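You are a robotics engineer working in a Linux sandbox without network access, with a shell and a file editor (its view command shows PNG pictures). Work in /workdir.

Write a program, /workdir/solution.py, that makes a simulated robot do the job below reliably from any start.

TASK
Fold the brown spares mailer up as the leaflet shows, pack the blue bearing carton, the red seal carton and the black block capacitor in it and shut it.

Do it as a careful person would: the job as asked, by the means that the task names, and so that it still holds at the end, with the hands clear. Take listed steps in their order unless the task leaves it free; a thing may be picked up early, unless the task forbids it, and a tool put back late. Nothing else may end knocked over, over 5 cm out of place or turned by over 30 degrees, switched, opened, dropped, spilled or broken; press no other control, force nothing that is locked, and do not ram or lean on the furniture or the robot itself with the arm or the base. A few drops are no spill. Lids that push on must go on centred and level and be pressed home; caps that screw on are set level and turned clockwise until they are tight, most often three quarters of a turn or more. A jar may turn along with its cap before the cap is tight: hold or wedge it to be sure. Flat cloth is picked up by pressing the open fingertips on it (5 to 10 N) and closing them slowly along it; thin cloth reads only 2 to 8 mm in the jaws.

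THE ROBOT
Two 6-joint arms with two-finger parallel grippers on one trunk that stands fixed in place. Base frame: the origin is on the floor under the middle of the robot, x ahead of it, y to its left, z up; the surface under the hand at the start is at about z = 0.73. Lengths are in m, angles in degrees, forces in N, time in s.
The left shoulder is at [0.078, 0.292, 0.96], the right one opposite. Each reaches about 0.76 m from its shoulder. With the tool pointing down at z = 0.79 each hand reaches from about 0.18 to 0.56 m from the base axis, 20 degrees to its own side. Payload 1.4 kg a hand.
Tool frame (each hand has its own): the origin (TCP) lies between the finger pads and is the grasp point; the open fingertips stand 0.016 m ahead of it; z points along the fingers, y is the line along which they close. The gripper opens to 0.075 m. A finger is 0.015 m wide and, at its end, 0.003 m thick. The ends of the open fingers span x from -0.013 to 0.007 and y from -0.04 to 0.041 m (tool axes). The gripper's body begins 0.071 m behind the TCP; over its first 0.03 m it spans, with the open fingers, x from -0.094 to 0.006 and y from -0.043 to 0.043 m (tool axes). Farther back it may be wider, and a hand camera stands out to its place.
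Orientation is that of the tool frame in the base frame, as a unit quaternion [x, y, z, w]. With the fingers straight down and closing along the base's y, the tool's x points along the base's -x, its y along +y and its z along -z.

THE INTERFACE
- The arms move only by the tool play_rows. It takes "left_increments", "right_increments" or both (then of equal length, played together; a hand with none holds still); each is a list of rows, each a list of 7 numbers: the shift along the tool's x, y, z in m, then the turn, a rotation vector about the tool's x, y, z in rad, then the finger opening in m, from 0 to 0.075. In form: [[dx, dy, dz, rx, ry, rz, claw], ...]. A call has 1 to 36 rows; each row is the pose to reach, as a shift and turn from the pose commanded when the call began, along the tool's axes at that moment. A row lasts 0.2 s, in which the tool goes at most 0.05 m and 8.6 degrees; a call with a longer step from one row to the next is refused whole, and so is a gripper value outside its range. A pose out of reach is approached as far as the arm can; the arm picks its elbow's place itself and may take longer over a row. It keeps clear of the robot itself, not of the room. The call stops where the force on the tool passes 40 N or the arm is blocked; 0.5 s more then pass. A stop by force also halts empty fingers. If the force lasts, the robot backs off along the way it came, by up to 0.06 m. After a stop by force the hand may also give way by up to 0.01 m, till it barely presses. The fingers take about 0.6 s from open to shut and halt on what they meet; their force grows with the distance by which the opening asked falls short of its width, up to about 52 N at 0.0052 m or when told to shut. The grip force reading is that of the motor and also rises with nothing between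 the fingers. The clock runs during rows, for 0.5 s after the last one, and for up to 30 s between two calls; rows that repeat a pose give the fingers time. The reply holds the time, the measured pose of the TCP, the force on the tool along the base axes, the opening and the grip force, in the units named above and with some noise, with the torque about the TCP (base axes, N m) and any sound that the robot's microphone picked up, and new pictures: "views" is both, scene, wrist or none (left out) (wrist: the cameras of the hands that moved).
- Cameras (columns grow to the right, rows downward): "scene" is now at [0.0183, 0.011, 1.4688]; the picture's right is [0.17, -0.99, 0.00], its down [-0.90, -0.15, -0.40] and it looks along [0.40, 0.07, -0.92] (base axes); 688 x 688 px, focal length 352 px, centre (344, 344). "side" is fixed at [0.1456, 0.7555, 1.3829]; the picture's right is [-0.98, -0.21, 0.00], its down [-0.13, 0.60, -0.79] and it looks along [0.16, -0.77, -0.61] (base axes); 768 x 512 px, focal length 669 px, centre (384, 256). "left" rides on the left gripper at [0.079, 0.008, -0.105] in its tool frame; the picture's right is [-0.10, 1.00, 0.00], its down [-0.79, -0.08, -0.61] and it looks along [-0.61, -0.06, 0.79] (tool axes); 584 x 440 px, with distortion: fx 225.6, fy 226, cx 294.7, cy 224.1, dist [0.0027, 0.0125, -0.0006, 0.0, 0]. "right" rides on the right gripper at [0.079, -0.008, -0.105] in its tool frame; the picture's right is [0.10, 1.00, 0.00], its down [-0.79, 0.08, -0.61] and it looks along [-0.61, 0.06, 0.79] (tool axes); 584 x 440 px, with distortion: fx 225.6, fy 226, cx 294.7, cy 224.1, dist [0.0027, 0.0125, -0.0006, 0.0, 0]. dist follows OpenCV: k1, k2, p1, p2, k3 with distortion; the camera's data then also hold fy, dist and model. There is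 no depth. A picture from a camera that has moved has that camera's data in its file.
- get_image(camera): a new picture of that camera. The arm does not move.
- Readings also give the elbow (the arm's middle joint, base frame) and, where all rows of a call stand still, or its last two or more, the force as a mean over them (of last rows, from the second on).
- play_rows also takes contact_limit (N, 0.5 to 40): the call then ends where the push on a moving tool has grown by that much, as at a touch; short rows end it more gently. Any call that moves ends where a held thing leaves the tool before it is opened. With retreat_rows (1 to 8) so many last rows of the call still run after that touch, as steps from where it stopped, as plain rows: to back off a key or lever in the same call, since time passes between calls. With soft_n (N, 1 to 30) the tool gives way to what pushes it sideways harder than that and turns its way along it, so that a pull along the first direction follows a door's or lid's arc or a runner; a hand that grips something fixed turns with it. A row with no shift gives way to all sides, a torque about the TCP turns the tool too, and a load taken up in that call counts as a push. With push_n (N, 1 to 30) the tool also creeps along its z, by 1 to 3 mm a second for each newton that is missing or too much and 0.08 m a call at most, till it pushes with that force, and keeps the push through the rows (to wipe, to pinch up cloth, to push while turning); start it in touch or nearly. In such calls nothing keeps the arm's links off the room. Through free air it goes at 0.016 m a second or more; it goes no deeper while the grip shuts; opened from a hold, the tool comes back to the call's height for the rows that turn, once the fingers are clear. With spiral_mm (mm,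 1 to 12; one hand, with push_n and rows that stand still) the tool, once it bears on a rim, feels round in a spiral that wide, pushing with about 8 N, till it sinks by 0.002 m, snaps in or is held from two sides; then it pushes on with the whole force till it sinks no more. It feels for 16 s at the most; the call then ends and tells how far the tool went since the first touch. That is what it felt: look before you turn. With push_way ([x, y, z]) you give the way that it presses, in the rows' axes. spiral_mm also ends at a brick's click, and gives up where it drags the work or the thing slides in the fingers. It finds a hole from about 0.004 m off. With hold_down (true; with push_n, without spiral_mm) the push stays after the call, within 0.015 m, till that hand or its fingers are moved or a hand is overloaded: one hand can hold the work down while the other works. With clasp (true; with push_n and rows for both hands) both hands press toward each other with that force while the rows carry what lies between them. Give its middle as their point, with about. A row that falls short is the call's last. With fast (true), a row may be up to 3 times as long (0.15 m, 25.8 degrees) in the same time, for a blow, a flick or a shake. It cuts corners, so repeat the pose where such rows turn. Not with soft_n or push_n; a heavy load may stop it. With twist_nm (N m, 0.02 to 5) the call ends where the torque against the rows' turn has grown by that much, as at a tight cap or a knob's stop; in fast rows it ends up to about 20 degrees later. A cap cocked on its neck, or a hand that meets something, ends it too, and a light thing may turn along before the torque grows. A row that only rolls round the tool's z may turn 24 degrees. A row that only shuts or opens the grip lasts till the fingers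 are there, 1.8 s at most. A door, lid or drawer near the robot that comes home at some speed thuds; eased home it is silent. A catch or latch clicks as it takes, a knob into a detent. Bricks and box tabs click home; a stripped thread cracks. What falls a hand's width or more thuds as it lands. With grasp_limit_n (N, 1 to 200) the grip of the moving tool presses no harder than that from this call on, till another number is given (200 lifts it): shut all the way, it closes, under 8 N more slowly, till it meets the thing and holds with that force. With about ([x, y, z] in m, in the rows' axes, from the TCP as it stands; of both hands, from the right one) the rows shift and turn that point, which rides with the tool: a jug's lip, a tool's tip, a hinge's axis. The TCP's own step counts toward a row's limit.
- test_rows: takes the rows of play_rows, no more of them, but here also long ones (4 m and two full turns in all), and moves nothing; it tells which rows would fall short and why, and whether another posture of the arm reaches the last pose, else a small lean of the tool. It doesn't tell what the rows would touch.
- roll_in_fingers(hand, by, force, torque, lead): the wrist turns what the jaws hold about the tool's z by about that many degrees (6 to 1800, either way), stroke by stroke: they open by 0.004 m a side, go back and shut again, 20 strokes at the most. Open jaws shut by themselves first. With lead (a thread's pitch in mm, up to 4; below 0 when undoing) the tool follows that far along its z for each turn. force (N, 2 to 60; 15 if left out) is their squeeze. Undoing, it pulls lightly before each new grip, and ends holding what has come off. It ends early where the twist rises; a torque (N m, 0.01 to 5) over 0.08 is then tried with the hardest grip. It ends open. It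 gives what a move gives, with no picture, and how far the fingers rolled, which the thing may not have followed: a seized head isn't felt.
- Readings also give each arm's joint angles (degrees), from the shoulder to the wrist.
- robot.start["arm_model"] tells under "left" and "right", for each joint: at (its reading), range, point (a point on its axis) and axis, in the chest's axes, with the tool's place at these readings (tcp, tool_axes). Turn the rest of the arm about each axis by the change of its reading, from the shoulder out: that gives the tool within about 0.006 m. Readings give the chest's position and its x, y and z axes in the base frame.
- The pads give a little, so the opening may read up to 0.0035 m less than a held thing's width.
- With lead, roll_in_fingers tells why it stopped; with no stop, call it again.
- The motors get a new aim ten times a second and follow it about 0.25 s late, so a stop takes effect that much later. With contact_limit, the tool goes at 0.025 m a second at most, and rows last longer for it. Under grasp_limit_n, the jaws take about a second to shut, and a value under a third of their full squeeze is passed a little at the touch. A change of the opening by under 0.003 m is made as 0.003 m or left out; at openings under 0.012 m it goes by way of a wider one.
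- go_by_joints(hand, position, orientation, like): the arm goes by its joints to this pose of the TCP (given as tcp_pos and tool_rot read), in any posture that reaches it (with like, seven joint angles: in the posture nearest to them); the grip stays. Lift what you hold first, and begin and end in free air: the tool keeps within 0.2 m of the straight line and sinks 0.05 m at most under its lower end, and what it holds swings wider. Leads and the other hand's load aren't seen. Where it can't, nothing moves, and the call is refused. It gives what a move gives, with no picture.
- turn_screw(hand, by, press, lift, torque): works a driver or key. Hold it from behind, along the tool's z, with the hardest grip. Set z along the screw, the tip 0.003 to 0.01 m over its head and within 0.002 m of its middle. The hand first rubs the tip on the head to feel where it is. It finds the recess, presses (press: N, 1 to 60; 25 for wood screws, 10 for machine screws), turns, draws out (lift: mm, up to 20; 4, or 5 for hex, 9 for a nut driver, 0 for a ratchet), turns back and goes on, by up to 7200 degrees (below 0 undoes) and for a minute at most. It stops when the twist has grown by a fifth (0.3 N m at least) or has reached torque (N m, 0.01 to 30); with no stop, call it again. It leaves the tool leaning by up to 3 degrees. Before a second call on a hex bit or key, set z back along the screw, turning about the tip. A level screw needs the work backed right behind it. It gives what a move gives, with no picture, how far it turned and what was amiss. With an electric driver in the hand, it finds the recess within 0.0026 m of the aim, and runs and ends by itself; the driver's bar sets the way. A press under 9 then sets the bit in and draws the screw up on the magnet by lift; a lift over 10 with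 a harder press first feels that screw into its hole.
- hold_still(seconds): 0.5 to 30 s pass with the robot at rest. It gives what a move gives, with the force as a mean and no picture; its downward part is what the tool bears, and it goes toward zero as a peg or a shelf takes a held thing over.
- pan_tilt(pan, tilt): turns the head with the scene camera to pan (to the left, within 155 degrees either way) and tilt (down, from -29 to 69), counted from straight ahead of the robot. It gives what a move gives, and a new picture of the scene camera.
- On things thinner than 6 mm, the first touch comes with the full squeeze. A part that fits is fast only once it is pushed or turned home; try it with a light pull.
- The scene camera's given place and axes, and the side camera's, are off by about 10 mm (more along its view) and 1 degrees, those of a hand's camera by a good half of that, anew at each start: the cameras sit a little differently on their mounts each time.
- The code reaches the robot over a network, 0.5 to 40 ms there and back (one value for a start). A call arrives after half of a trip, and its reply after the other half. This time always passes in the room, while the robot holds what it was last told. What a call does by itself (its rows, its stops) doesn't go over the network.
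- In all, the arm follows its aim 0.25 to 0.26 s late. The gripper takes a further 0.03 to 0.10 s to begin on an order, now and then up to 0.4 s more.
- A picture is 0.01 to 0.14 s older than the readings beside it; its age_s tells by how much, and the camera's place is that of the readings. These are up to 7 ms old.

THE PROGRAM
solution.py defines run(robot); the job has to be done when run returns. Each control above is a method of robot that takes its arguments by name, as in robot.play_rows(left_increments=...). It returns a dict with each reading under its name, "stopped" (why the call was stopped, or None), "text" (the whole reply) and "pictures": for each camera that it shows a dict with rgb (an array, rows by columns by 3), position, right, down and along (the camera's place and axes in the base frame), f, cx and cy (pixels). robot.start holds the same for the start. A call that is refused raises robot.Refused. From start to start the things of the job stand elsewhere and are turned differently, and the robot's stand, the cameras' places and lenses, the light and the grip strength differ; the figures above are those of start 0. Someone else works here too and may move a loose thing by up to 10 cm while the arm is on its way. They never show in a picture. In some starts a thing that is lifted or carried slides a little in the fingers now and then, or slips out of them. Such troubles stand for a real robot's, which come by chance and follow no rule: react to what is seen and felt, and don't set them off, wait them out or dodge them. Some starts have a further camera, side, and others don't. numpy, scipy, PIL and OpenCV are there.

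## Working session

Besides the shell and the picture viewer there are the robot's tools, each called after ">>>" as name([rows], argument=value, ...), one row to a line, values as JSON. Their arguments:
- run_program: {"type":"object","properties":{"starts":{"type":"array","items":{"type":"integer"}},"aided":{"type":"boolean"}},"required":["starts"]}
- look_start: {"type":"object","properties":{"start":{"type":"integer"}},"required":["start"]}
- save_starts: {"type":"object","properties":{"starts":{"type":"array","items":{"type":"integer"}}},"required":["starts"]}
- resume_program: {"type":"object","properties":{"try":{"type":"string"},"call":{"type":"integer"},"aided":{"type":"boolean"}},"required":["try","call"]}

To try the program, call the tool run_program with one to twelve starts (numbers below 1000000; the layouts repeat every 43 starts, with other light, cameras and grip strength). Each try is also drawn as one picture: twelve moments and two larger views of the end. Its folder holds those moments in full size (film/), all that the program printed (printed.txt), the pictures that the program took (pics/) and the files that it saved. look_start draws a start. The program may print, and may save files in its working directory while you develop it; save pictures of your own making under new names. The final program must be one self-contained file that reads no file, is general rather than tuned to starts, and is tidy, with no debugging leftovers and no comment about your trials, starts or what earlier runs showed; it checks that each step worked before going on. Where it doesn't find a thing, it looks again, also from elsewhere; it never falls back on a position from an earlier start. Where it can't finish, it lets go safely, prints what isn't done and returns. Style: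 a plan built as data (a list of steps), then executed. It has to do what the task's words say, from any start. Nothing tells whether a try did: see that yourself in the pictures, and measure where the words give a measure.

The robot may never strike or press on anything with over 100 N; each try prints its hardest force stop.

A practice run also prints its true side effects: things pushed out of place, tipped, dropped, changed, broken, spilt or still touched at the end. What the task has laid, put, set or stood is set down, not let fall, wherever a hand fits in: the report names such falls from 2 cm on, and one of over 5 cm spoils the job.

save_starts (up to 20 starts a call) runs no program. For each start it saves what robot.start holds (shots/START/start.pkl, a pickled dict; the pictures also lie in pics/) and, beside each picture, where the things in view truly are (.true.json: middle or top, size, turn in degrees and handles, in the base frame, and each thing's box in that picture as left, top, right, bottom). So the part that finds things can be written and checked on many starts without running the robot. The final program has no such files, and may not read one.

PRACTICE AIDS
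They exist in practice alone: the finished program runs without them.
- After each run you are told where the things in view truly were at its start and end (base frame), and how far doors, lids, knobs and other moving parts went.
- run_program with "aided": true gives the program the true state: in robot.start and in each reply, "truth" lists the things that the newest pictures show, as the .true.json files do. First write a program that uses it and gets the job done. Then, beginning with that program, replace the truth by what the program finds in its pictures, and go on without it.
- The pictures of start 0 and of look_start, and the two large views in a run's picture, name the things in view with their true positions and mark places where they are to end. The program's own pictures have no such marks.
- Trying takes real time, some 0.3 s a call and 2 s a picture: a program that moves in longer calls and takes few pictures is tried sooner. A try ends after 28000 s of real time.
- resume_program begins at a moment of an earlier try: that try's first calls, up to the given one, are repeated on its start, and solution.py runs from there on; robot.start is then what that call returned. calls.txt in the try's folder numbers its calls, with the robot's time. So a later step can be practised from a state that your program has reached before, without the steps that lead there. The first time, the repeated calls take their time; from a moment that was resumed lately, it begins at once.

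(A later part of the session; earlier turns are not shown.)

```bash
cd /workdir && for f in e9 e12 e13 e15 e16 e17 e18 e19 e20 e21 e22 e33 e34; do echo "## $f"; cat dev/$f.py; done
```

```text
## e9
def Rb(lean,tilt,side): return rx(tilt)@ry(side*lean)@frame((0,0,-1),(side,0,0))
def at(B,p,R,off): return B@pose(R,np.array(p)/1e3-R@np.array(off)/1e3)
def run(robot):
    b=Bot(robot); B=b.box()
    def fw(): return b.truth.get('m front wall',{}).get('now')
    def mf(h): return np.round(B[:3,:3].T@b.r.get(h+'_mean force',b.r[h+'_force']),1)
    def pt(h,s): return ((inv(B)@b.meas(h)@[.0065,s*b.r[h+'_opening']/2,.016,1])[:3]*1e3).round(1)
    def st(*a): print(*a,'wall',fw(),'O',pt('left',-1),'I',pt('left',1),'F',mf('left'),'op',b.r['left_opening'],b.r['left_finger_force'])
    b.move(left=(tip_pose(DOWN,[.3,.25,.9]),0.075),right=(tip_pose(DOWN,[.3,-.25,.9]),0.025),views='scene')
    X=-76; mid=(6.5,0,16); Rl=lambda t:Rb(22,t,-1)
    def U(a,t,r=48,d=0): return at(B,(78,-51.6-r*cosd(a)-(1.5+d)*sind(a),1.5+r*sind(a)-(1.5+d)*cosd(a)),Rb(28,t,1),(0,12.5,16))
    Ur=lambda y,z:at(B,(78,y,z),Rb(28,30,1),(6.5,12.5,16))
    b.move(left=[at(B,(X,-81,40),Rl(2.3),mid),at(B,(X,-81,8),Rl(2.3),mid)],right=[Ur(-135,60),Ur(-130,15)])
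    b.move(left=[at(B,(X,-80,0),Rl(2.3),mid),load('left',at(B,(X,-80,-1),Rl(2.3),mid),(0,0,-18),mid)],right=[Ur(-130,8),Ur(-130,0)],v=.02,hold=3,views='both'); st('down'); print('R',pt('right',1),mf('right')); zr=pt('right',1)[2]; b.move(right=Ur(-130,zr+2))
    M=b.meas('left'); I0=pt('left',1)
    b.move(left=load('left',M,(0,0,-20),(6.5,18,16)),v=.03,hold=2); st('shift')
    b.move(left=(None,0.0),hold=6,grasp_limit_n=9); st('squeeze')
    RM=B[:3,:3].T@M[:3,:3]
    def I(t,op): off=(6.5,op/2,16); return load('left',at(B,pt('left',1)*[1,1,0]+[0,0,I0[2]],rx(-t)@RM,off),(0,0,-18),off)
    for t in (1,5,9.5):
        b.move(left=I(t,b.r['left_opening']*1e3),w=15,hold=3,views='both' if t>8 else 'scene'); st(t)
    if fw()<5: b.save(); return
    B=b.box()
    b.move(right=[Ur(-124,zr+2.5),Ur(-109,zr+2.5)],v=.03,hold=2,views='both'); print('under',pt('right',1),mf('right'),fw())
    Fa=lambda T,a,N=2,F=3:press('right',T,B[:3,:3]@[0,N*cosd(a)+F*sind(a),F*cosd(a)-N*sind(a)])
    b.move(right=Fa(U(18,30,57),18,3,2),v=.03,hold=2,views='both'); print('lift',pt('right',1),mf('right'),fw())
    if fw()<13: b.save(); return
    b.move(left=(I(4,75),.075),grasp_limit_n=200,hold=2,views='scene'); st('open')
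    for a,r in ((30,55),(45,48),(60,45)):
        b.move(right=[Fa(U(a-8,30,r+3),a-8),Fa(U(a,30,r),a)],v=.04,hold=3,views='both'); o=[a,fw(),mf('right')]
        b.move(right=U(max(a-28,12),30,r+5),v=.04,hold=3,views='scene'); print(*o,'|',fw(),mf('right'))
    b.move(right=Fa(U(65,25,45),65),v=.04,hold=1,views='scene'); st('held')
    def P(a,F=8): return load('left',at(B,(X,-51.6,3),Rl(90-a),mid),(0,0,-F),mid)
    b.move(left=(P(80,10),0.03),v=.03,hold=1); b.move(right=[(U(65,25,50),.06),U(65,25,90),Ur(-120,150)],views='scene'); st('R away')
    b.move(left=(None,0.0),hold=3,views='both'); st('pinch')
    for a in (90,105,120,135):
        b.move(left=[(P(a),0.0)],hold=3,views='both'); st(a)
        b.move(left=P(a-25),hold=3,views='scene'); st(' back'); b.move(left=(pose(p=(0,0,.012))@b.cmd['left'],.04),hold=3,views='scene'); print('  rest',fw())
        b.move(left=(None,0.),hold=3)
    b.move(left=(None,.05),hold=3); b.call('hold_still',seconds=10); b.call('get_image',camera='scene'); print('later',fw()); b.angles()
    b.save()
## e12
def Rb(lean,tilt,side): return rx(tilt)@ry(side*lean)@frame((0,0,-1),(side,0,0))
def at(B,p,R,off): return B@pose(R,np.array(p)/1e3-R@np.array(off)/1e3)
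def run(robot):
    b=resumed(robot,'022_start29',9); B=b.box(); S={'left':-1,'right':1}
    def fw(): return b.truth.get('m front wall',{}).get('now')
    def mf(h): return np.round(B[:3,:3].T@b.r.get(h+'_mean force',b.r[h+'_force']),1)
    def pt(h,s): return ((inv(B)@b.meas(h)@[.0065,s*b.r[h+'_opening']/2,.016,1])[:3]*1e3).round(1)
    def st(h,*a): print(h[0],*a,'wall',fw(),'O',pt(h,S[h]),'I',pt(h,-S[h]),'F',mf(h),'op',b.r[h+'_opening'],b.r[h+'_finger_force'],'box',b.truth['m']['centre'],b.truth['m']['yaw'],b.truth['m']['tilt'])
    def I(h,p,t,op,P):
        off=(6.5,-S[h]*op/2,16); return load(h,at(B,p,Rb(22 if h=='left' else 28,-t,S[h]),off),(0,0,-P),off)
    r='right'; l='left'
    b.move(right=[(pose(p=(0,0,.03))@b.cmd[r],.075),I(r,(78,-45,30),-2,75,0),I(r,(78,-45,10),-2,75,0)],grasp_limit_n=200)
    b.move(right=[I(r,(78,-45,2),-1,75,0),I(r,(78,-45,1),-1,75,16)],v=.02,hold=2,views='scene'); st(r,'down'); z0=pt(r,-1)[2]
    b.move(right=(None,0.),hold=2,grasp_limit_n=9,views='both'); st(r,'squeeze')
    b.move(left=[(None,.075)],grasp_limit_n=200); b.move(left=I(l,(-76,-45,60),0,75,0),views='scene'); st(r,'L off')
    p=pt(r,-1)*[1,1,0]+[0,0,z0]
    for t in (10,20,30,10,40,15,50,25):
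        b.move(right=I(r,p,t,b.r['right_opening']*1e3,18),w=20,hold=3,views='both' if t in(30,50) else 'scene'); st(r,t)
        if fw()<3: b.save(); return
    b.move(right=(None,.075),grasp_limit_n=200,hold=2,views='both'); st(r,'open')
    b.save()
## e13
def Rb(lean,tilt,side): return rx(tilt)@ry(side*lean)@frame((0,0,-1),(side,0,0))
def at(B,p,R,off): return B@pose(R,np.array(p)/1e3-R@np.array(off)/1e3)
def run(robot):
    b=resumed(robot,'025_start29',23); B=b.box(); S={'left':-1,'right':1}; LEAN={'left':22,'right':28}
    def fw(): return b.truth.get('m front wall',{}).get('now')
    def mf(h): return np.round(B[:3,:3].T@b.r.get(h+'_mean force',b.r[h+'_force']),1)
    def pt(h,s): return ((inv(B)@b.meas(h)@[.0065,s*b.r[h+'_opening']/2,.016,1])[:3]*1e3).round(1)
    def st(h,*a): print(h[0],*a,'wall',fw(),'I',pt(h,-S[h]),'F',mf(h),'op',b.r[h+'_opening'],b.r[h+'_finger_force'],b.truth['m']['centre'],b.truth['m']['yaw'],b.truth['m']['tilt'])
    def I(h,p,t,op,P):
        off=(6.5,-S[h]*op/2,16); return load(h,at(B,p,Rb(LEAN[h],-t,S[h]),off),(0,0,-P),off)
    r='right'; l='left'
    b.move(right=[I(r,(78,-47,10),5,75,0),I(r,(78,-45,10),-1,75,0)],left=I(l,(-76,-45,10),0,75,0))
    b.move(left=[I(l,(-76,-45,1),0,75,0),I(l,(-76,-45,-1),0,75,16)],v=.02,hold=2,views='scene'); st(l,'down'); z0=pt(l,1)[2]
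    b.move(left=(None,0.),hold=2,grasp_limit_n=9); p=pt(l,1)*[1,1,0]+[0,0,z0]
    b.move(left=I(l,p,24,b.r['left_opening']*1e3,18),w=20,hold=2,views='scene'); st(l,24)
    b.move(right=[I(r,(78,-45,2),-1,75,0),I(r,(78,-45,1),-1,75,16)],v=.02,hold=2)
    b.move(right=(None,0.),hold=2,grasp_limit_n=9,views='scene'); st(r,'sq')
    b.move(left=[(None,.075)],grasp_limit_n=200); b.move(left=[I(l,(-76,-45,90),10,75,0),tip_pose(DOWN,[.3,.25,.9])],views='scene'); st(r,'L off')
    for g in (20,200):
        b.move(right=(None,0.),hold=4,grasp_limit_n=g,views='scene'); st(r,'grip',g)
    if b.r['right_opening']>.01: b.save(); return
    b.move(right=(None,.075),hold=2,views='scene'); st(r,'open')
    LEAN[r]=0
    b.move(right=[pose(p=(0,0,.08))@b.cmd[r],I(r,(30,-45,85),0,75,0),I(r,(30,-45,8),0,75,0)])
    def P(a,F=10,op=3): return I(r,(30,-51.6+1.5*sind(a)-3*cosd(a)*(a>90),3),a-90,op,F)
    b.move(right=I(r,(30,-48,2),0,75,12),v=.03)
    b.move(right=[(I(r,(30,-48,2),0,o,12),o/1e3) for o in (60,45,30,15,3)]+[(P(90),0)],v=.04,hold=3,views='scene'); st(r,'pinch')
    for a in (90,105,120,130,140,150):
        b.move(right=[(P(a),0.0)],hold=3,views='both'); st(r,a)
        b.move(right=P(90),hold=3,views='scene'); st(r,'  at 90')
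        b.move(right=(I(r,(30,-25,12),0,75,0),.075),hold=3,views='scene'); print('  rest',fw())
        b.move(right=[(I(r,(30,-48,2),0,75,8),.075),(P(90),0.)],v=.04,hold=3)
    b.move(right=(I(r,(30,-15,12),0,75,0),.075),hold=3); b.call('hold_still',seconds=20); b.call('get_image',camera='scene'); print('later',fw()); b.angles()
    b.save()
## e15
def at(B,p,R,off): return B@pose(R,np.array(p)/1e3-R@np.array(off)/1e3)
def Rs(lean,tilt=0): return rx(tilt)@ry(lean)@frame((0,0,-1),(0,-1,0))
def run(robot):
    b=resumed(robot,'028_start29',74); b.call('get_image',camera='scene'); B=b.box(); r='right'; l='left'
    def g(n): return b.truth.get('m '+n,{}).get('now')
    def mf(h): return np.round(B[:3,:3].T@b.r.get(h+'_mean force',b.r[h+'_force']),1)
    def pt(h): return ((inv(B)@b.meas(h)@[0,0,.016,1])[:3]*1e3).round(1)
    def st(*a): print(*a,'wall',g('front wall'),'ear',g('right front ear'),pt(r),'F',mf(r),b.truth['m']['centre'],b.truth['m']['yaw'],b.truth['m']['tilt'])
    tip=(0,0,16); R=Rs(35)
    def W(a,rad=50,d=5): return np.array((72,-51.6-rad*cosd(a)-d*sind(a),1.5+rad*sind(a)-d*cosd(a)))
    S=lambda p,F=(0,0,0):load(r,at(B,p,R,tip),B[:3,:3]@F,tip)
    st('start')
    b.move(right=[(pose(p=(0,0,.03))@b.cmd[r],0),S((90,-130,100)),S((72,-125,40))])
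    b.move(left=[(at(B,(-35,30,100),Rs(0),tip),.075),at(B,(-35,30,12),Rs(0),tip)])
    b.move(left=load(l,at(B,(-35,30,1),Rs(0),tip),(0,0,-24),tip),v=.02,hold=2); print('pin',pt(l),mf(l))
    for a in (115,130,145,160):
        f=lambda a:min(9,(a-55)*.16)*np.array([0,sind(a),cosd(a)])
        b.move(right=[S(W(q),f(q)) for q in np.arange(70,a+1,15)],v=.06,hold=2,views='both'); st(a)
        b.move(right=[S(W(q,d=8),f(q)*.5) for q in np.arange(a-15,54,-15)]+[S((72,-125,40))],v=.05,hold=1,views='scene'); st('  rest')
## e16
def run(robot):
    b=resumed(robot,'029_start29',86); J=Job(b)
    J.go('left',[pose(p=(-.03,.02,.08))@b.meas('left'),J.park('left')]); b.cmd['right']=b.meas('right')
    J.go('right',[pose(p=(0,0,.1))@b.cmd['right'],J.park('right')]); J.look('start')
    J.hold(-1); J.look('held'); J.front_ear(1); J.roll(1); J.pinch(1)
    b.move(right=(None,.04),views='both'); J.look('open')
    b.move(right=[pose(p=(0,0,.1))@b.cmd['right'],J.park('right')],views='both'); J.unhold(-1); J.look('free')
## e17
def run(robot):
    b=resumed(robot,'031_start29',120); J=Job(b); J.rest_f=80; h='right'
    J.go(h,J.T(h,(92,0,13),Rh(1,0,90,0)),v=.03); J.look('low')
    for op in (.05,.04,.03,.024,.018,.012,0):
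        J.go(h,(None,op),grasp_limit_n=200); print(op,b.r['right_opening'],b.r['right_finger_force']); J.look('p')
    b.move(right=(None,.04),views='both'); J.look('open')
    b.move(right=[pose(p=(-.02,0,.08))@b.cmd['right'],J.park('right')],views='both'); J.look('away'); J.unhold(-1); J.look('free')
## e18
def run(robot):
    b=resumed(robot,'032_start29',143); J=Job(b); h='right'
    J.go(h,[(J.T(h,(89,10,110),Rh(1,0,90,0)),.04),J.T(h,(89,10,40),Rh(1,0,90,0))]); J.go(h,(None,0.),grasp_limit_n=200)
    J.go(h,J.T(h,(89,10,40),Rh(1,0,90,0),(0,0,-18))); J.look('held')
    h='left'; R=Rh(-1,40,0,90); B=J.B
    J.go(h,[(J.T(h,(-80,-30,110),R),0),J.T(h,(-30,-30,45),R)])
    for y in (-50,-58,-66,-74,-82,-90,-40):
        J.go(h,at(B,(-30,y,45),R),v=.04,hold=2); J.look(str(y))
## e19
def run(robot):
    b=resumed(robot,'031_start29',94); J=Job(b)
    J.go('left',J.hold_pose(-1,88)); J.carry(-1,.31); J.back(-1,152,72); J.carry(-1,.385,F=14)
    J.back_ear(1); J.front_ear(1); J.go('right',J.park('right'))
    J.swap(1); J.back_ear(-1); J.front_ear(-1)
## e20
def run(robot):
    b=resumed(robot,'034_start29',157); J=Job(b); h='left'; R=Rh(-1,57,0,0)
    W=lambda a,d=9,x=-72,F=0:J.T(h,spot('b',{'b':a},(x,51.6+36,-d)),R,np.array([0,-F*sind(a),F*cosd(a)]))
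    J.go(h,[J.T(h,(-230,40,90),R),J.T(h,(-200,100,30),R),J.T(h,(-72,100,24),R)]); J.look('behind')
    for a,wait in((70,0),(85,0),(100,0),(100,10),(120,0)):
        J.go(h,[W(q,F=2) for q in np.linspace(55,a,4)],v=.06,hold=1)
        if wait: b.call('hold_still',seconds=wait)
        J.look(f'push {a}'); J.go(h,[W(a-25,14),J.T(h,(-72,100,24),R)],v=.06); J.look('  rest')
    b.call('hold_still',seconds=20); J.look('later')
## e21
def run(robot):
    b=resumed(robot,'043_start29',191); J=Job(b); h='right'; T=b.meas(h)
    J.go(h,(None,0.),grasp_limit_n=8,hold=2); J.look('light')
    J.go(h,load(h,pose(p=(0,0,-.004))@T,(0,0,-8),TIPM),v=.02,hold=2); J.look('drag')
    J.go(h,(None,0.),grasp_limit_n=200); J.look('hard'); print(b.r[h+'_opening'])
    if J.A['tr']<78: return
    J.go(h,T)
    J.go('left',(None,.016)); J.go('left',[b.cmd['left']@pose(p=(0,0,-.12)),J.park('left')]); J.look('ears free')
    J.under(-1); J.raise_(-1); h='left'; g=-1
    J.sweep(g,((68,74,10,.075,1),(58,50,0,.075,1),(54,28,0,.075,1),(52,18,0,.075,1)),tag='over')
    J.go(h,(None,0.),grasp_limit_n=7.5,hold=4); print(b.r[h+'_opening']); J.look('slow')
    J.go(h,(None,0.),grasp_limit_n=15,hold=2); print(b.r[h+'_opening']); J.look('15')
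    T=b.meas(h); J.go(h,load(h,pose(p=(0,0,-.004))@T,(0,0,-10),TIPM),v=.02,hold=2); J.look('drag')
    J.go(h,(None,0.),grasp_limit_n=200); J.look('hard'); print(b.r[h+'_opening']); J.go(h,T)
    b.move(left=(None,.04),right=(None,.04)); b.move(**{h:[b.cmd[h]@pose(p=(0,0,-.1)),J.park(h)] for h in SIGN}); J.look('free')
## e22
def run(robot):
    b=resumed(robot,'044_start29',223); J=Job(b)
    J.both(lambda g:(None,.075))
    J.pack(-1,'blue bearing carton',-49); J.pack(-1,'red seal carton',-2); J.pack(1,'black block capacitor',47)
    J.twist(); J.squeeze(); J.both(lambda g:J.park(HAND_OF[g])); J.look('end')
## e33
def run(robot):
    b=resumed(robot,'054_start29',234); b.strict=False; J=Job(b); J.only=('lid','tuck','wl','wr')
    def need(c):
        if not c: raise SystemExit('check')
    try:
        g=-1; h='left'; s=J; J.B=pose(rz(-95),(.384,.013,.73))
        def Q(q,r,op,d=-34,k=1):
            off=1.5+7*sind(q)+7*max(0,cosd(q)); return s.vee(g,d,r*sind(q)-off*cosd(q),op,0,99.5+r*cosd(q)+off*sind(q),76 if d<0 else 62,0)
        s.go(h,[Q(125,40,.048,k=0),Q(100,44,.06,k=0),Q(75,48,.06,k=0),Q(65,48,.06,k=0),Q(65,48,.06,70,0)],v=.08); s.see('tuck rest')
        J.B=pose(rz(-90),(.385,0,.73)); J.go('right',J.vee(1,-12,1.5,0.,0,26,72,F=4)); J.look('squared')
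        J.fold_wing(-1); need(b.r['left_opening']>.001); J.unclamp(1); J.fold_wing(1); need(b.r['right_opening']>.001); J.tilt_lid(); J.let_wings(); J.shut(-1,L=19); b.call('hold_still',seconds=10); J.look('later')
    except SystemExit as e: print(e); J.look('abort')
## e34
def run(robot):
    b=Bot(robot); B=pose(rz(-90),(.385,0,.73)); H={1:'right',-1:'left'}; pics=[]
    park=lambda g:tip_pose(DOWN,[.27,-.33*g,.97])
    def keep(r,cams):
        for c in cams: pics.append((c,r['pictures'][c],{k:v for k,v in b.r.items() if k not in('pictures','text')}))
    b.move(left=(park(-1),.075),right=(park(1),.075)); keep(b.call('pan_tilt',pan=0,tilt=58),['scene'])
    for g in (-1,1):
        h=H[g]
        for p,R in (((90,-40,130),Rh(g)),((50,0,130),Rh(g,0,0,90)),((60,-50,100),Rh(g,30,0,90)),((130,40,110),Rh(g,52,25,0)),((200,0,80),Rh(g,52,0,0)),((90,14,100),rx(38)@Rh(g,0)),
                    ((70,50,130),Rh(g,70,0,90)),((110,-70,100),Rh(g,32,0,60)),((90,-40,130),Rh(g)),((0,-40,180),Rh(g,0,0,45)),((140,-60,60),Rh(g,0,0,0)),((78,-80,50),Rh(g,25,0,90)),((20,60,100),rx(20)@Rh(g,20,0,60)),((90,-40,130),Rh(g))):
            b.move(**{h:at(B,(g*p[0],*p[1:]),R)},hold=2,views='wrist',v=.2,w=40); keep(b.r,[h])
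        b.move(**{h:(None,.03)},hold=3,views='wrist'); keep(b.r,[h]); b.move(**{h:(None,.0)},hold=3,views='wrist'); keep(b.r,[h])
        keep(b.call('get_image',camera='scene'),['scene'])
        b.move(**{h:(park(g),.075)})
    keep(b.call('get_image',camera='scene'),['scene'])
    pickle.dump(pics,open('cal.pkl','wb'))
```

```bash
cd /workdir && cat /tmp/t6.py; echo ------; cat /tmp/t2.py; echo -----; cat tools/tr.py; echo; cat runs/044_start29/printed.txt | head -70; cat runs/034_start29/printed.txt | head -60
```

```text
exec(open('/workdir/tools/vz.py').read())
D=pickle.load(open('/tmp/cal.pkl','rb')); D.pop(36)
def vec(T): return np.r_[T[:3,3],turn_of(T)]
def grav(g,q):
    T,P,A=arm_at(g,q); pts=[(P[1]+P[2])/2,(P[2]+P[3])/2,P[3],P[4],apply(T,(-35,0,-100))]; m=[1.5,1.2,.5,.5,1.]; first=[1,2,2,3,5]
    return np.array([sum(mk*np.cross(A[j],p-P[j])[2]*-9.8e-3 for p,mk,f in zip(pts,m,first) if f>=j) for j in range(6)])
arms=[(s,g,[d for d in D[s] if d['cam']==HAND[g]]) for s in D for g in SIDES]
for _,g,V in arms:
    for d in V: d['qq']=joints_for(g,d['T'])[0]; d['tau']=grav(g,d['qq']); d['I']=inv(arm_at(g,d['qq'])[0])@d['T']; d['M']=inv(d['T'])@d['given']; d['L']=inv(np.linalg.cholesky(d['cov']+np.diag([.4]*3+[.15]*3)**2))
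def res(x,raw=False,use=1):
    out=[]; sh=x[-10:]*use
    for k,(s,g,V) in enumerate(arms):
        p=x[12*k:12*k+12]; b=x[72+3*(k//2):][:3]; W=pose(p=(b[0],b[1],0))@about(rz(b[2]),(400,0,0)); o=[]
        for d in V:
            dq=p[:6]+np.r_[0,sh[:5]]*d['tau']+np.r_[0,sh[5:]]*np.tanh(d['tau']/.15); T=arm_at(g,d['qq']+dq)[0]@d['I']; C=W@T@d['M']@nudge(p[6:12]); e=vec(inv(C)@d['fit'])
            if raw: tip=apply(inv(d['M']),TIP); o.append(np.r_[apply(d['fit'],tip)-apply(C,tip),e[3:],apply(T,TIP)-apply(d['T'],TIP)])
            else: o.append(d['L']@e)
        out.append(np.array(o) if raw else np.r_[np.ravel(o),p/np.array([3]*6+[8]*3+[1]*3),b/[.5,.5,.4]])
    return out if raw else np.r_[np.concatenate(out),x[-10:]/1.]
def gn(f,n):
    x=np.zeros(n)
    for it in range(3):
        r=f(x); J=np.column_stack([(f(x+.01*e)-r)/.01 for e in np.eye(n)]); d=np.zeros(n)
        for k in range(8):
            w=1/np.sqrt(1+(r+J@d)**2/4); d=-np.linalg.solve(J.T*w@J,J.T@(w*r))
        x=x+d
    class R: pass
    R.x=x; R.cost=(np.sqrt(1+f(x)**2)-1).sum(); return R
for use in (np.zeros(10),np.r_[np.ones(5),np.zeros(5)],np.ones(10)):
    r=gn(lambda x:res(x,use=use),91); E=res(r.x,True,use)
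    print('cost',round(r.cost),'shared',r.x[-10:],'box',r.x[72:81],'rms',np.sqrt((np.vstack(E)[:,:6]**2).mean(0)))
    for k,(s,g,V) in enumerate(arms): print(' ',s,HAND[g],r.x[12*k:12*k+12],'hidden mean',E[k][:,6:].mean(0),'max',norm(E[k][:,6:],axis=1).max().round(1))
print(np.hstack([e[:14,6:] for e in E]).round(0))
print(np.hstack([e[:14,:3] for e in E]).round(1))
pickle.dump((r.x,[(s,g) for s,g,_ in arms]),open('/tmp/calx.pkl','wb'))
------
exec(open('/workdir/tools/vz.py').read())
TR={29:(420,-2,-89),13:(370,33,-99),17:(414,-34,-107),36:(461,-106,-93)}
S=3.5; X,Y=np.meshgrid(np.arange(-235,235,1/S),np.arange(280,-125,-1/S)); acc=np.zeros(X.shape+(3,)); W=np.zeros(X.shape)
for s in (29,13,17):
  B=on_bench(*TR[s]); P=apply(B,np.stack([X,Y,X*0+3],-1).reshape(-1,3))
  for cam,pic,r in pickle.load(open(f'/workdir/runs/060_start{s}/cal.pkl','rb')):
    if cam=='scene': continue
    v=mkview(pic,r,cam)
    w,seen=fit_edges(v,lambda w:(v.given@nudge(w),B,{}),[10]*3+[3]*3,(24,24,16,12,8,6,5,4,4))
    if seen is None or len(seen[2])<110: continue
    uv=v.project(P).reshape(*X.shape,2); c=cv2.remap(v.rgb,uv.astype('f4'),None,cv2.INTER_CUBIC)
    d=v.pose[:3,3]-P; k=((d[:,2]/norm(d,axis=1)**3).reshape(X.shape)*1e4)**3*v.holds(uv)*((-d@v.pose[:3,2]).reshape(X.shape)>10)
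    sub=P.reshape(*X.shape,3)[::12,::12]; h=v.hidden(sub.reshape(-1,3),9).reshape(sub.shape[:2]); k*=cv2.resize((~h).astype('f4'),X.shape[::-1])>.99
    acc+=c*k[...,None]; W+=k
im=np.clip(acc/(W[...,None]+1e-12)*1.1,0,255).astype('uint8')
for p in PANELS.values(): cv2.polylines(im,[np.round((p.outline-[-235,280])*[S,-S]*8).astype('i4')],True,(255,0,0),1,shift=3)
for x in range(-220,221,20): cv2.putText(im,str(x),(int((x+235)*S),12),0,.4,(255,255,0)); cv2.line(im,(int((x+235)*S),0),(int((x+235)*S),20),(255,255,0))
for y in range(-120,281,20): cv2.putText(im,str(y),(0,int((280-y)*S)),0,.4,(255,255,0)); cv2.line(im,(0,int((280-y)*S)),(30,int((280-y)*S)),(255,255,0))
save([im],1)
-----
import json,glob,sys
def truth(s):
    T={}
    for f in glob.glob(f'/workdir/shots/{s}/pics/*.true.json'):
        for t in json.load(open(f))['things']:
            T.setdefault(t['name'],t)
    return T
if __name__=='__main__':
    for s in range(43):
        T=truth(s)
        m=T['brown spares mailer']
        print(s,m['centre'],m['size'],m['yaw'],T.get('brown spares mailer inside',{}).get('size'),'|',' | '.join(f"{n[:5]} {T[n]['centre']} {T[n]['size']} {T[n]['yaw']}" for n in T if 'mailer' not in n))
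    for n,t in truth(0).items(): print(t)
    names=set()
    for s in range(43): names|=set(truth(s))
    print(names)

194 light f=89 efl=91 ebl=91 efr=90 ebr=90 or=90 tr=70 ir=110 | 0.382 0.002 0.731 -94.0 0 | l[-92   4   6][-1 -3 12] r[85 -2 17][ 1 -2  3] 
  >> heard click
  >> heard click
196 drag f=89 efl=91 ebl=91 efr=90 ebr=90 or=90 tr=80 ir=100 | 0.382 0.002 0.731 -94.0 0 | l[-92   4   6][-2 -2 10] r[86 -2 14][ 1 -2 12] 
198 hard f=89 efl=91 ebl=91 efr=90 ebr=90 or=90 tr=80 ir=100 | 0.382 0.002 0.731 -94.0 0 | l[-92   4   6][-2 -2  9] r[86 -2 14][ 3 -1 13] 
0.0086
202 ears free f=86 efl=88 ebl=84 efr=90 ebr=90 or=90 tr=80 ir=100 b=90 | 0.38 0.006 0.732 -93.0 0 | l[-256 -124  200][ 0  0 -1] r[87 -2 17][ 0 -1  0] 
204 lifted f=86 efl=88 ebl=84 efr=90 ebr=90 or=90 tr=80 ir=101 b=90 | 0.38 0.0 0.759 -94.0 11 | l[-267  -10   13][-1  0  1] r[87 -3 28][-1  0 -1] 
207 down f=86 efl=88 ebl=84 ol=12 tl=8 efr=90 ebr=90 or=90 tr=80 ir=100 il=7 b=90 | 0.378 0.002 0.732 -94.0 1 | l[-198   -6   21][-1  1 -1] r[86 -4 15][ 4 -3  7] 
209 raised f=86 efl=90 ebl=90 ol=90 tl=6 efr=90 ebr=90 or=90 tr=80 ir=100 il=4 b=90 | 0.378 0.002 0.732 -94.0 1 | l[-128    2   81][-1  1  1] r[85 -4 15][ 2 -2  8] 
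211 over f=86 efl=90 ebl=90 ol=90 tl=99 efr=90 ebr=90 or=90 tr=80 ir=100 il=41 b=90 | 0.378 0.002 0.732 -94.0 1 | l[-87   0  21][1 1 2] r[85 -4 15][ 2 -3  7] 
0.0251
213 slow f=86 efl=89 ebl=89 ol=89 tl=98 efr=90 ebr=90 or=90 tr=80 ir=100 il=63 b=90 | 0.379 0.004 0.732 -94.0 1 | l[-84  -3  19][0 0 1] r[86 -4 15][ 2 -2  6] 
0.0244
215 15 f=86 efl=89 ebl=89 ol=89 tl=96 efr=90 ebr=90 or=90 tr=80 ir=100 il=65 b=90 | 0.379 0.004 0.732 -94.0 1 | l[-85  -3  19][-1  1  2] r[86 -4 15][ 1 -2  7] 
217 drag f=86 efl=89 ebl=89 ol=89 tl=96 efr=90 ebr=90 or=90 tr=80 ir=100 il=66 b=90 | 0.38 0.004 0.731 -94.0 0 | l[-85  -5  16][-2 -3 19] r[86 -4 15][ 2 -1  6] 
219 hard f=86 efl=90 ebl=90 ol=90 tl=77 efr=90 ebr=90 or=90 tr=80 ir=100 il=103 b=90 | 0.38 0.003 0.731 -94.0 0 | l[-91  -5  15][-2  0 17] r[86 -5 15][ 2 -2  6] 
0.0086
223 free f=86 efl=89 ebl=90 ol=90 tl=80 efr=89 ebr=90 or=90 tr=80 ir=99 il=100 b=90 | 0.381 0.003 0.731 -94.0 0 | l[-259 -128  198][-1 -2  0] r[278 -94 199][-1  0 -1] 
99 carried f=85 efl=-8 ol=3 efr=-5 | 0.313 -0.003 0.736 -92.0 3 | l[-49 -54  34][0 1 1] r[266 -34 200][ 1  0 -1] 
102 pin f=84 efl=-8 efr=-5 | 0.312 0.0 0.732 -93.0 1 | l[-48 -54  32][1 0 0] r[ 62 141   1][ 1 -4 28] 
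104 swing 100 f=-7 b=98 efl=-8 efr=-5 | 0.371 -0.002 0.783 -93.0 98 | l[-49  10 134][ 0 -2  6] r[63 82  1][ 2 -4 27] 
106 press f=-7 b=98 efl=-8 efr=-5 | 0.372 -0.002 0.783 -93.0 98 | l[-49   9 132][-2 -1 14] r[63 81  1][ 0 -3 28] 
108 unpinned f=-8 b=99 efl=-8 efr=-5 | 0.372 -0.002 0.782 -93.0 99 | l[-49   9 132][-1 -1 12] r[271 -89 199][0 1 0] 
110 swing 115 f=-26 b=119 efl=-8 efr=-5 | 0.39 -0.003 0.777 -93.0 119 | l[-49  25 121][1 3 9] r[ 271 -107  199][ 1  1 -1] 
112 swing 135 f=-33 b=137 efl=-8 efr=-5 | 0.387 -0.002 0.767 -93.0 137 | l[-49  43 102][-1  0  8] r[ 272 -104  199][1 0 0] 
114 swing 152 f=-38 b=140 efl=-8 ol=-4 efr=-5 lid=9 | 0.394 -0.002 0.768 -93.0 149 | l[-47  52  92][-3  5 21] r[ 272 -111  199][0 1 0] 
116 back down f=83 b=62 efl=-8 efr=-5 | 0.317 -0.008 0.734 -94.0 2 | l[-47 -55  36][0 1 2] r[263 -30 199][-1  0  0] 
119 carried f=86 b=62 efl=-8 efr=-5 | 0.384 -0.001 0.732 -92.0 0 | l[-49 -56  31][1 0 3] r[ 271 -106  199][ 0 -1 -1] 
121 behind f=86 b=62 efl=-8 efr=-5 | 0.384 -0.001 0.732 -91.0 0 | l[-50 -55  31][1 0 3] r[126  85  24][0 0 1] 
123 ear f=86 b=72 efl=-8 efr=-5 ebr=60 | 0.384 -0.001 0.732 -91.0 0 | l[-50 -55  31][1 1 4] r[108  38  46][ 1  1 -1] 
125 ear f=86 b=48 efl=-8 efr=-5 ebr=139 | 0.383 0.0 0.732 -91.0 0 | l[-49 -54  31][0 0 4] r[67 58 44][ 1 -1  1] 
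127 ear rest f=86 b=52 efl=-8 efr=-5 ebr=69 | 0.383 0.0 0.732 -91.0 0 | l[-49 -54  31][-1  0  4] r[189 -21  91][1 0 0] 
130 ear f=86 b=52 efl=-8 efr=145 ebr=69 | 0.383 0.0 0.732 -91.0 0 | l[-50 -54  30][-1 -1  4] r[ 64 -38  44][1 2 0] 
133 ear rest f=86 b=52 efl=-8 efr=73 ebr=69 | 0.383 0.0 0.732 -91.0 0 | l[-50 -54  30][ 1 -1  5] r[114 -24 124][ 0  0 -1] 
138 both f=87 b=52 efl=-8 efr=73 ebr=69 | 0.384 0.002 0.732 -91.0 0 | l[-48 -55  30][1 3 4] r[ 52 -53  33][ 1 -3  0] 
143 swapped f=88 b=53 efl=-8 efr=73 ebr=69 | 0.386 0.002 0.732 -92.0 0 | l[-264 -124  200][ 0  0 -1] r[ 54 -54  30][ 0 -1 17] 
145 behind f=88 b=53 efl=-8 efr=73 ebr=69 | 0.386 0.002 0.731 -92.0 0 | l[-124   92   17][-2  0  1] r[ 54 -54  30][ 0 -1 13] 
147 ear f=88 b=53 efl=-8 ebl=62 efr=73 ebr=69 | 0.386 0.002 0.731 -92.0 0 | l[-107   44   45][-1  1  0] r[ 54 -54  30][ 0  0 14] 
149 ear f=88 b=48 efl=-8 ebl=143 efr=73 ebr=69 | 0.386 0.001 0.731 -92.0 0 | l[-65  63  42][-2 -2  1] r[ 53 -54  30][ 1 -1 14] 
151 ear rest f=88 b=51 efl=-8 ebl=143 efr=73 ebr=69 | 0.386 0.001 0.732 -92.0 0 | l[-191  -19   89][ 1  1 -1] r[ 53 -54  30][ 2 -1 17] 
154 ear f=89 b=51 efl=158 ebl=72 efr=73 ebr=69 | 0.388 0.001 0.731 -93.0 0 | l[-63 -39  42][-1  2  0] r[ 53 -55  30][ 1 -1 14] 
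157 ear rest f=89 b=51 efl=80 ebl=72 efr=73 ebr=69 | 0.388 0.001 0.731 -93.0 0 | l[-115  -21  120][ 1  0 -1] r[ 53 -55  30][ 1  0 16] 
```

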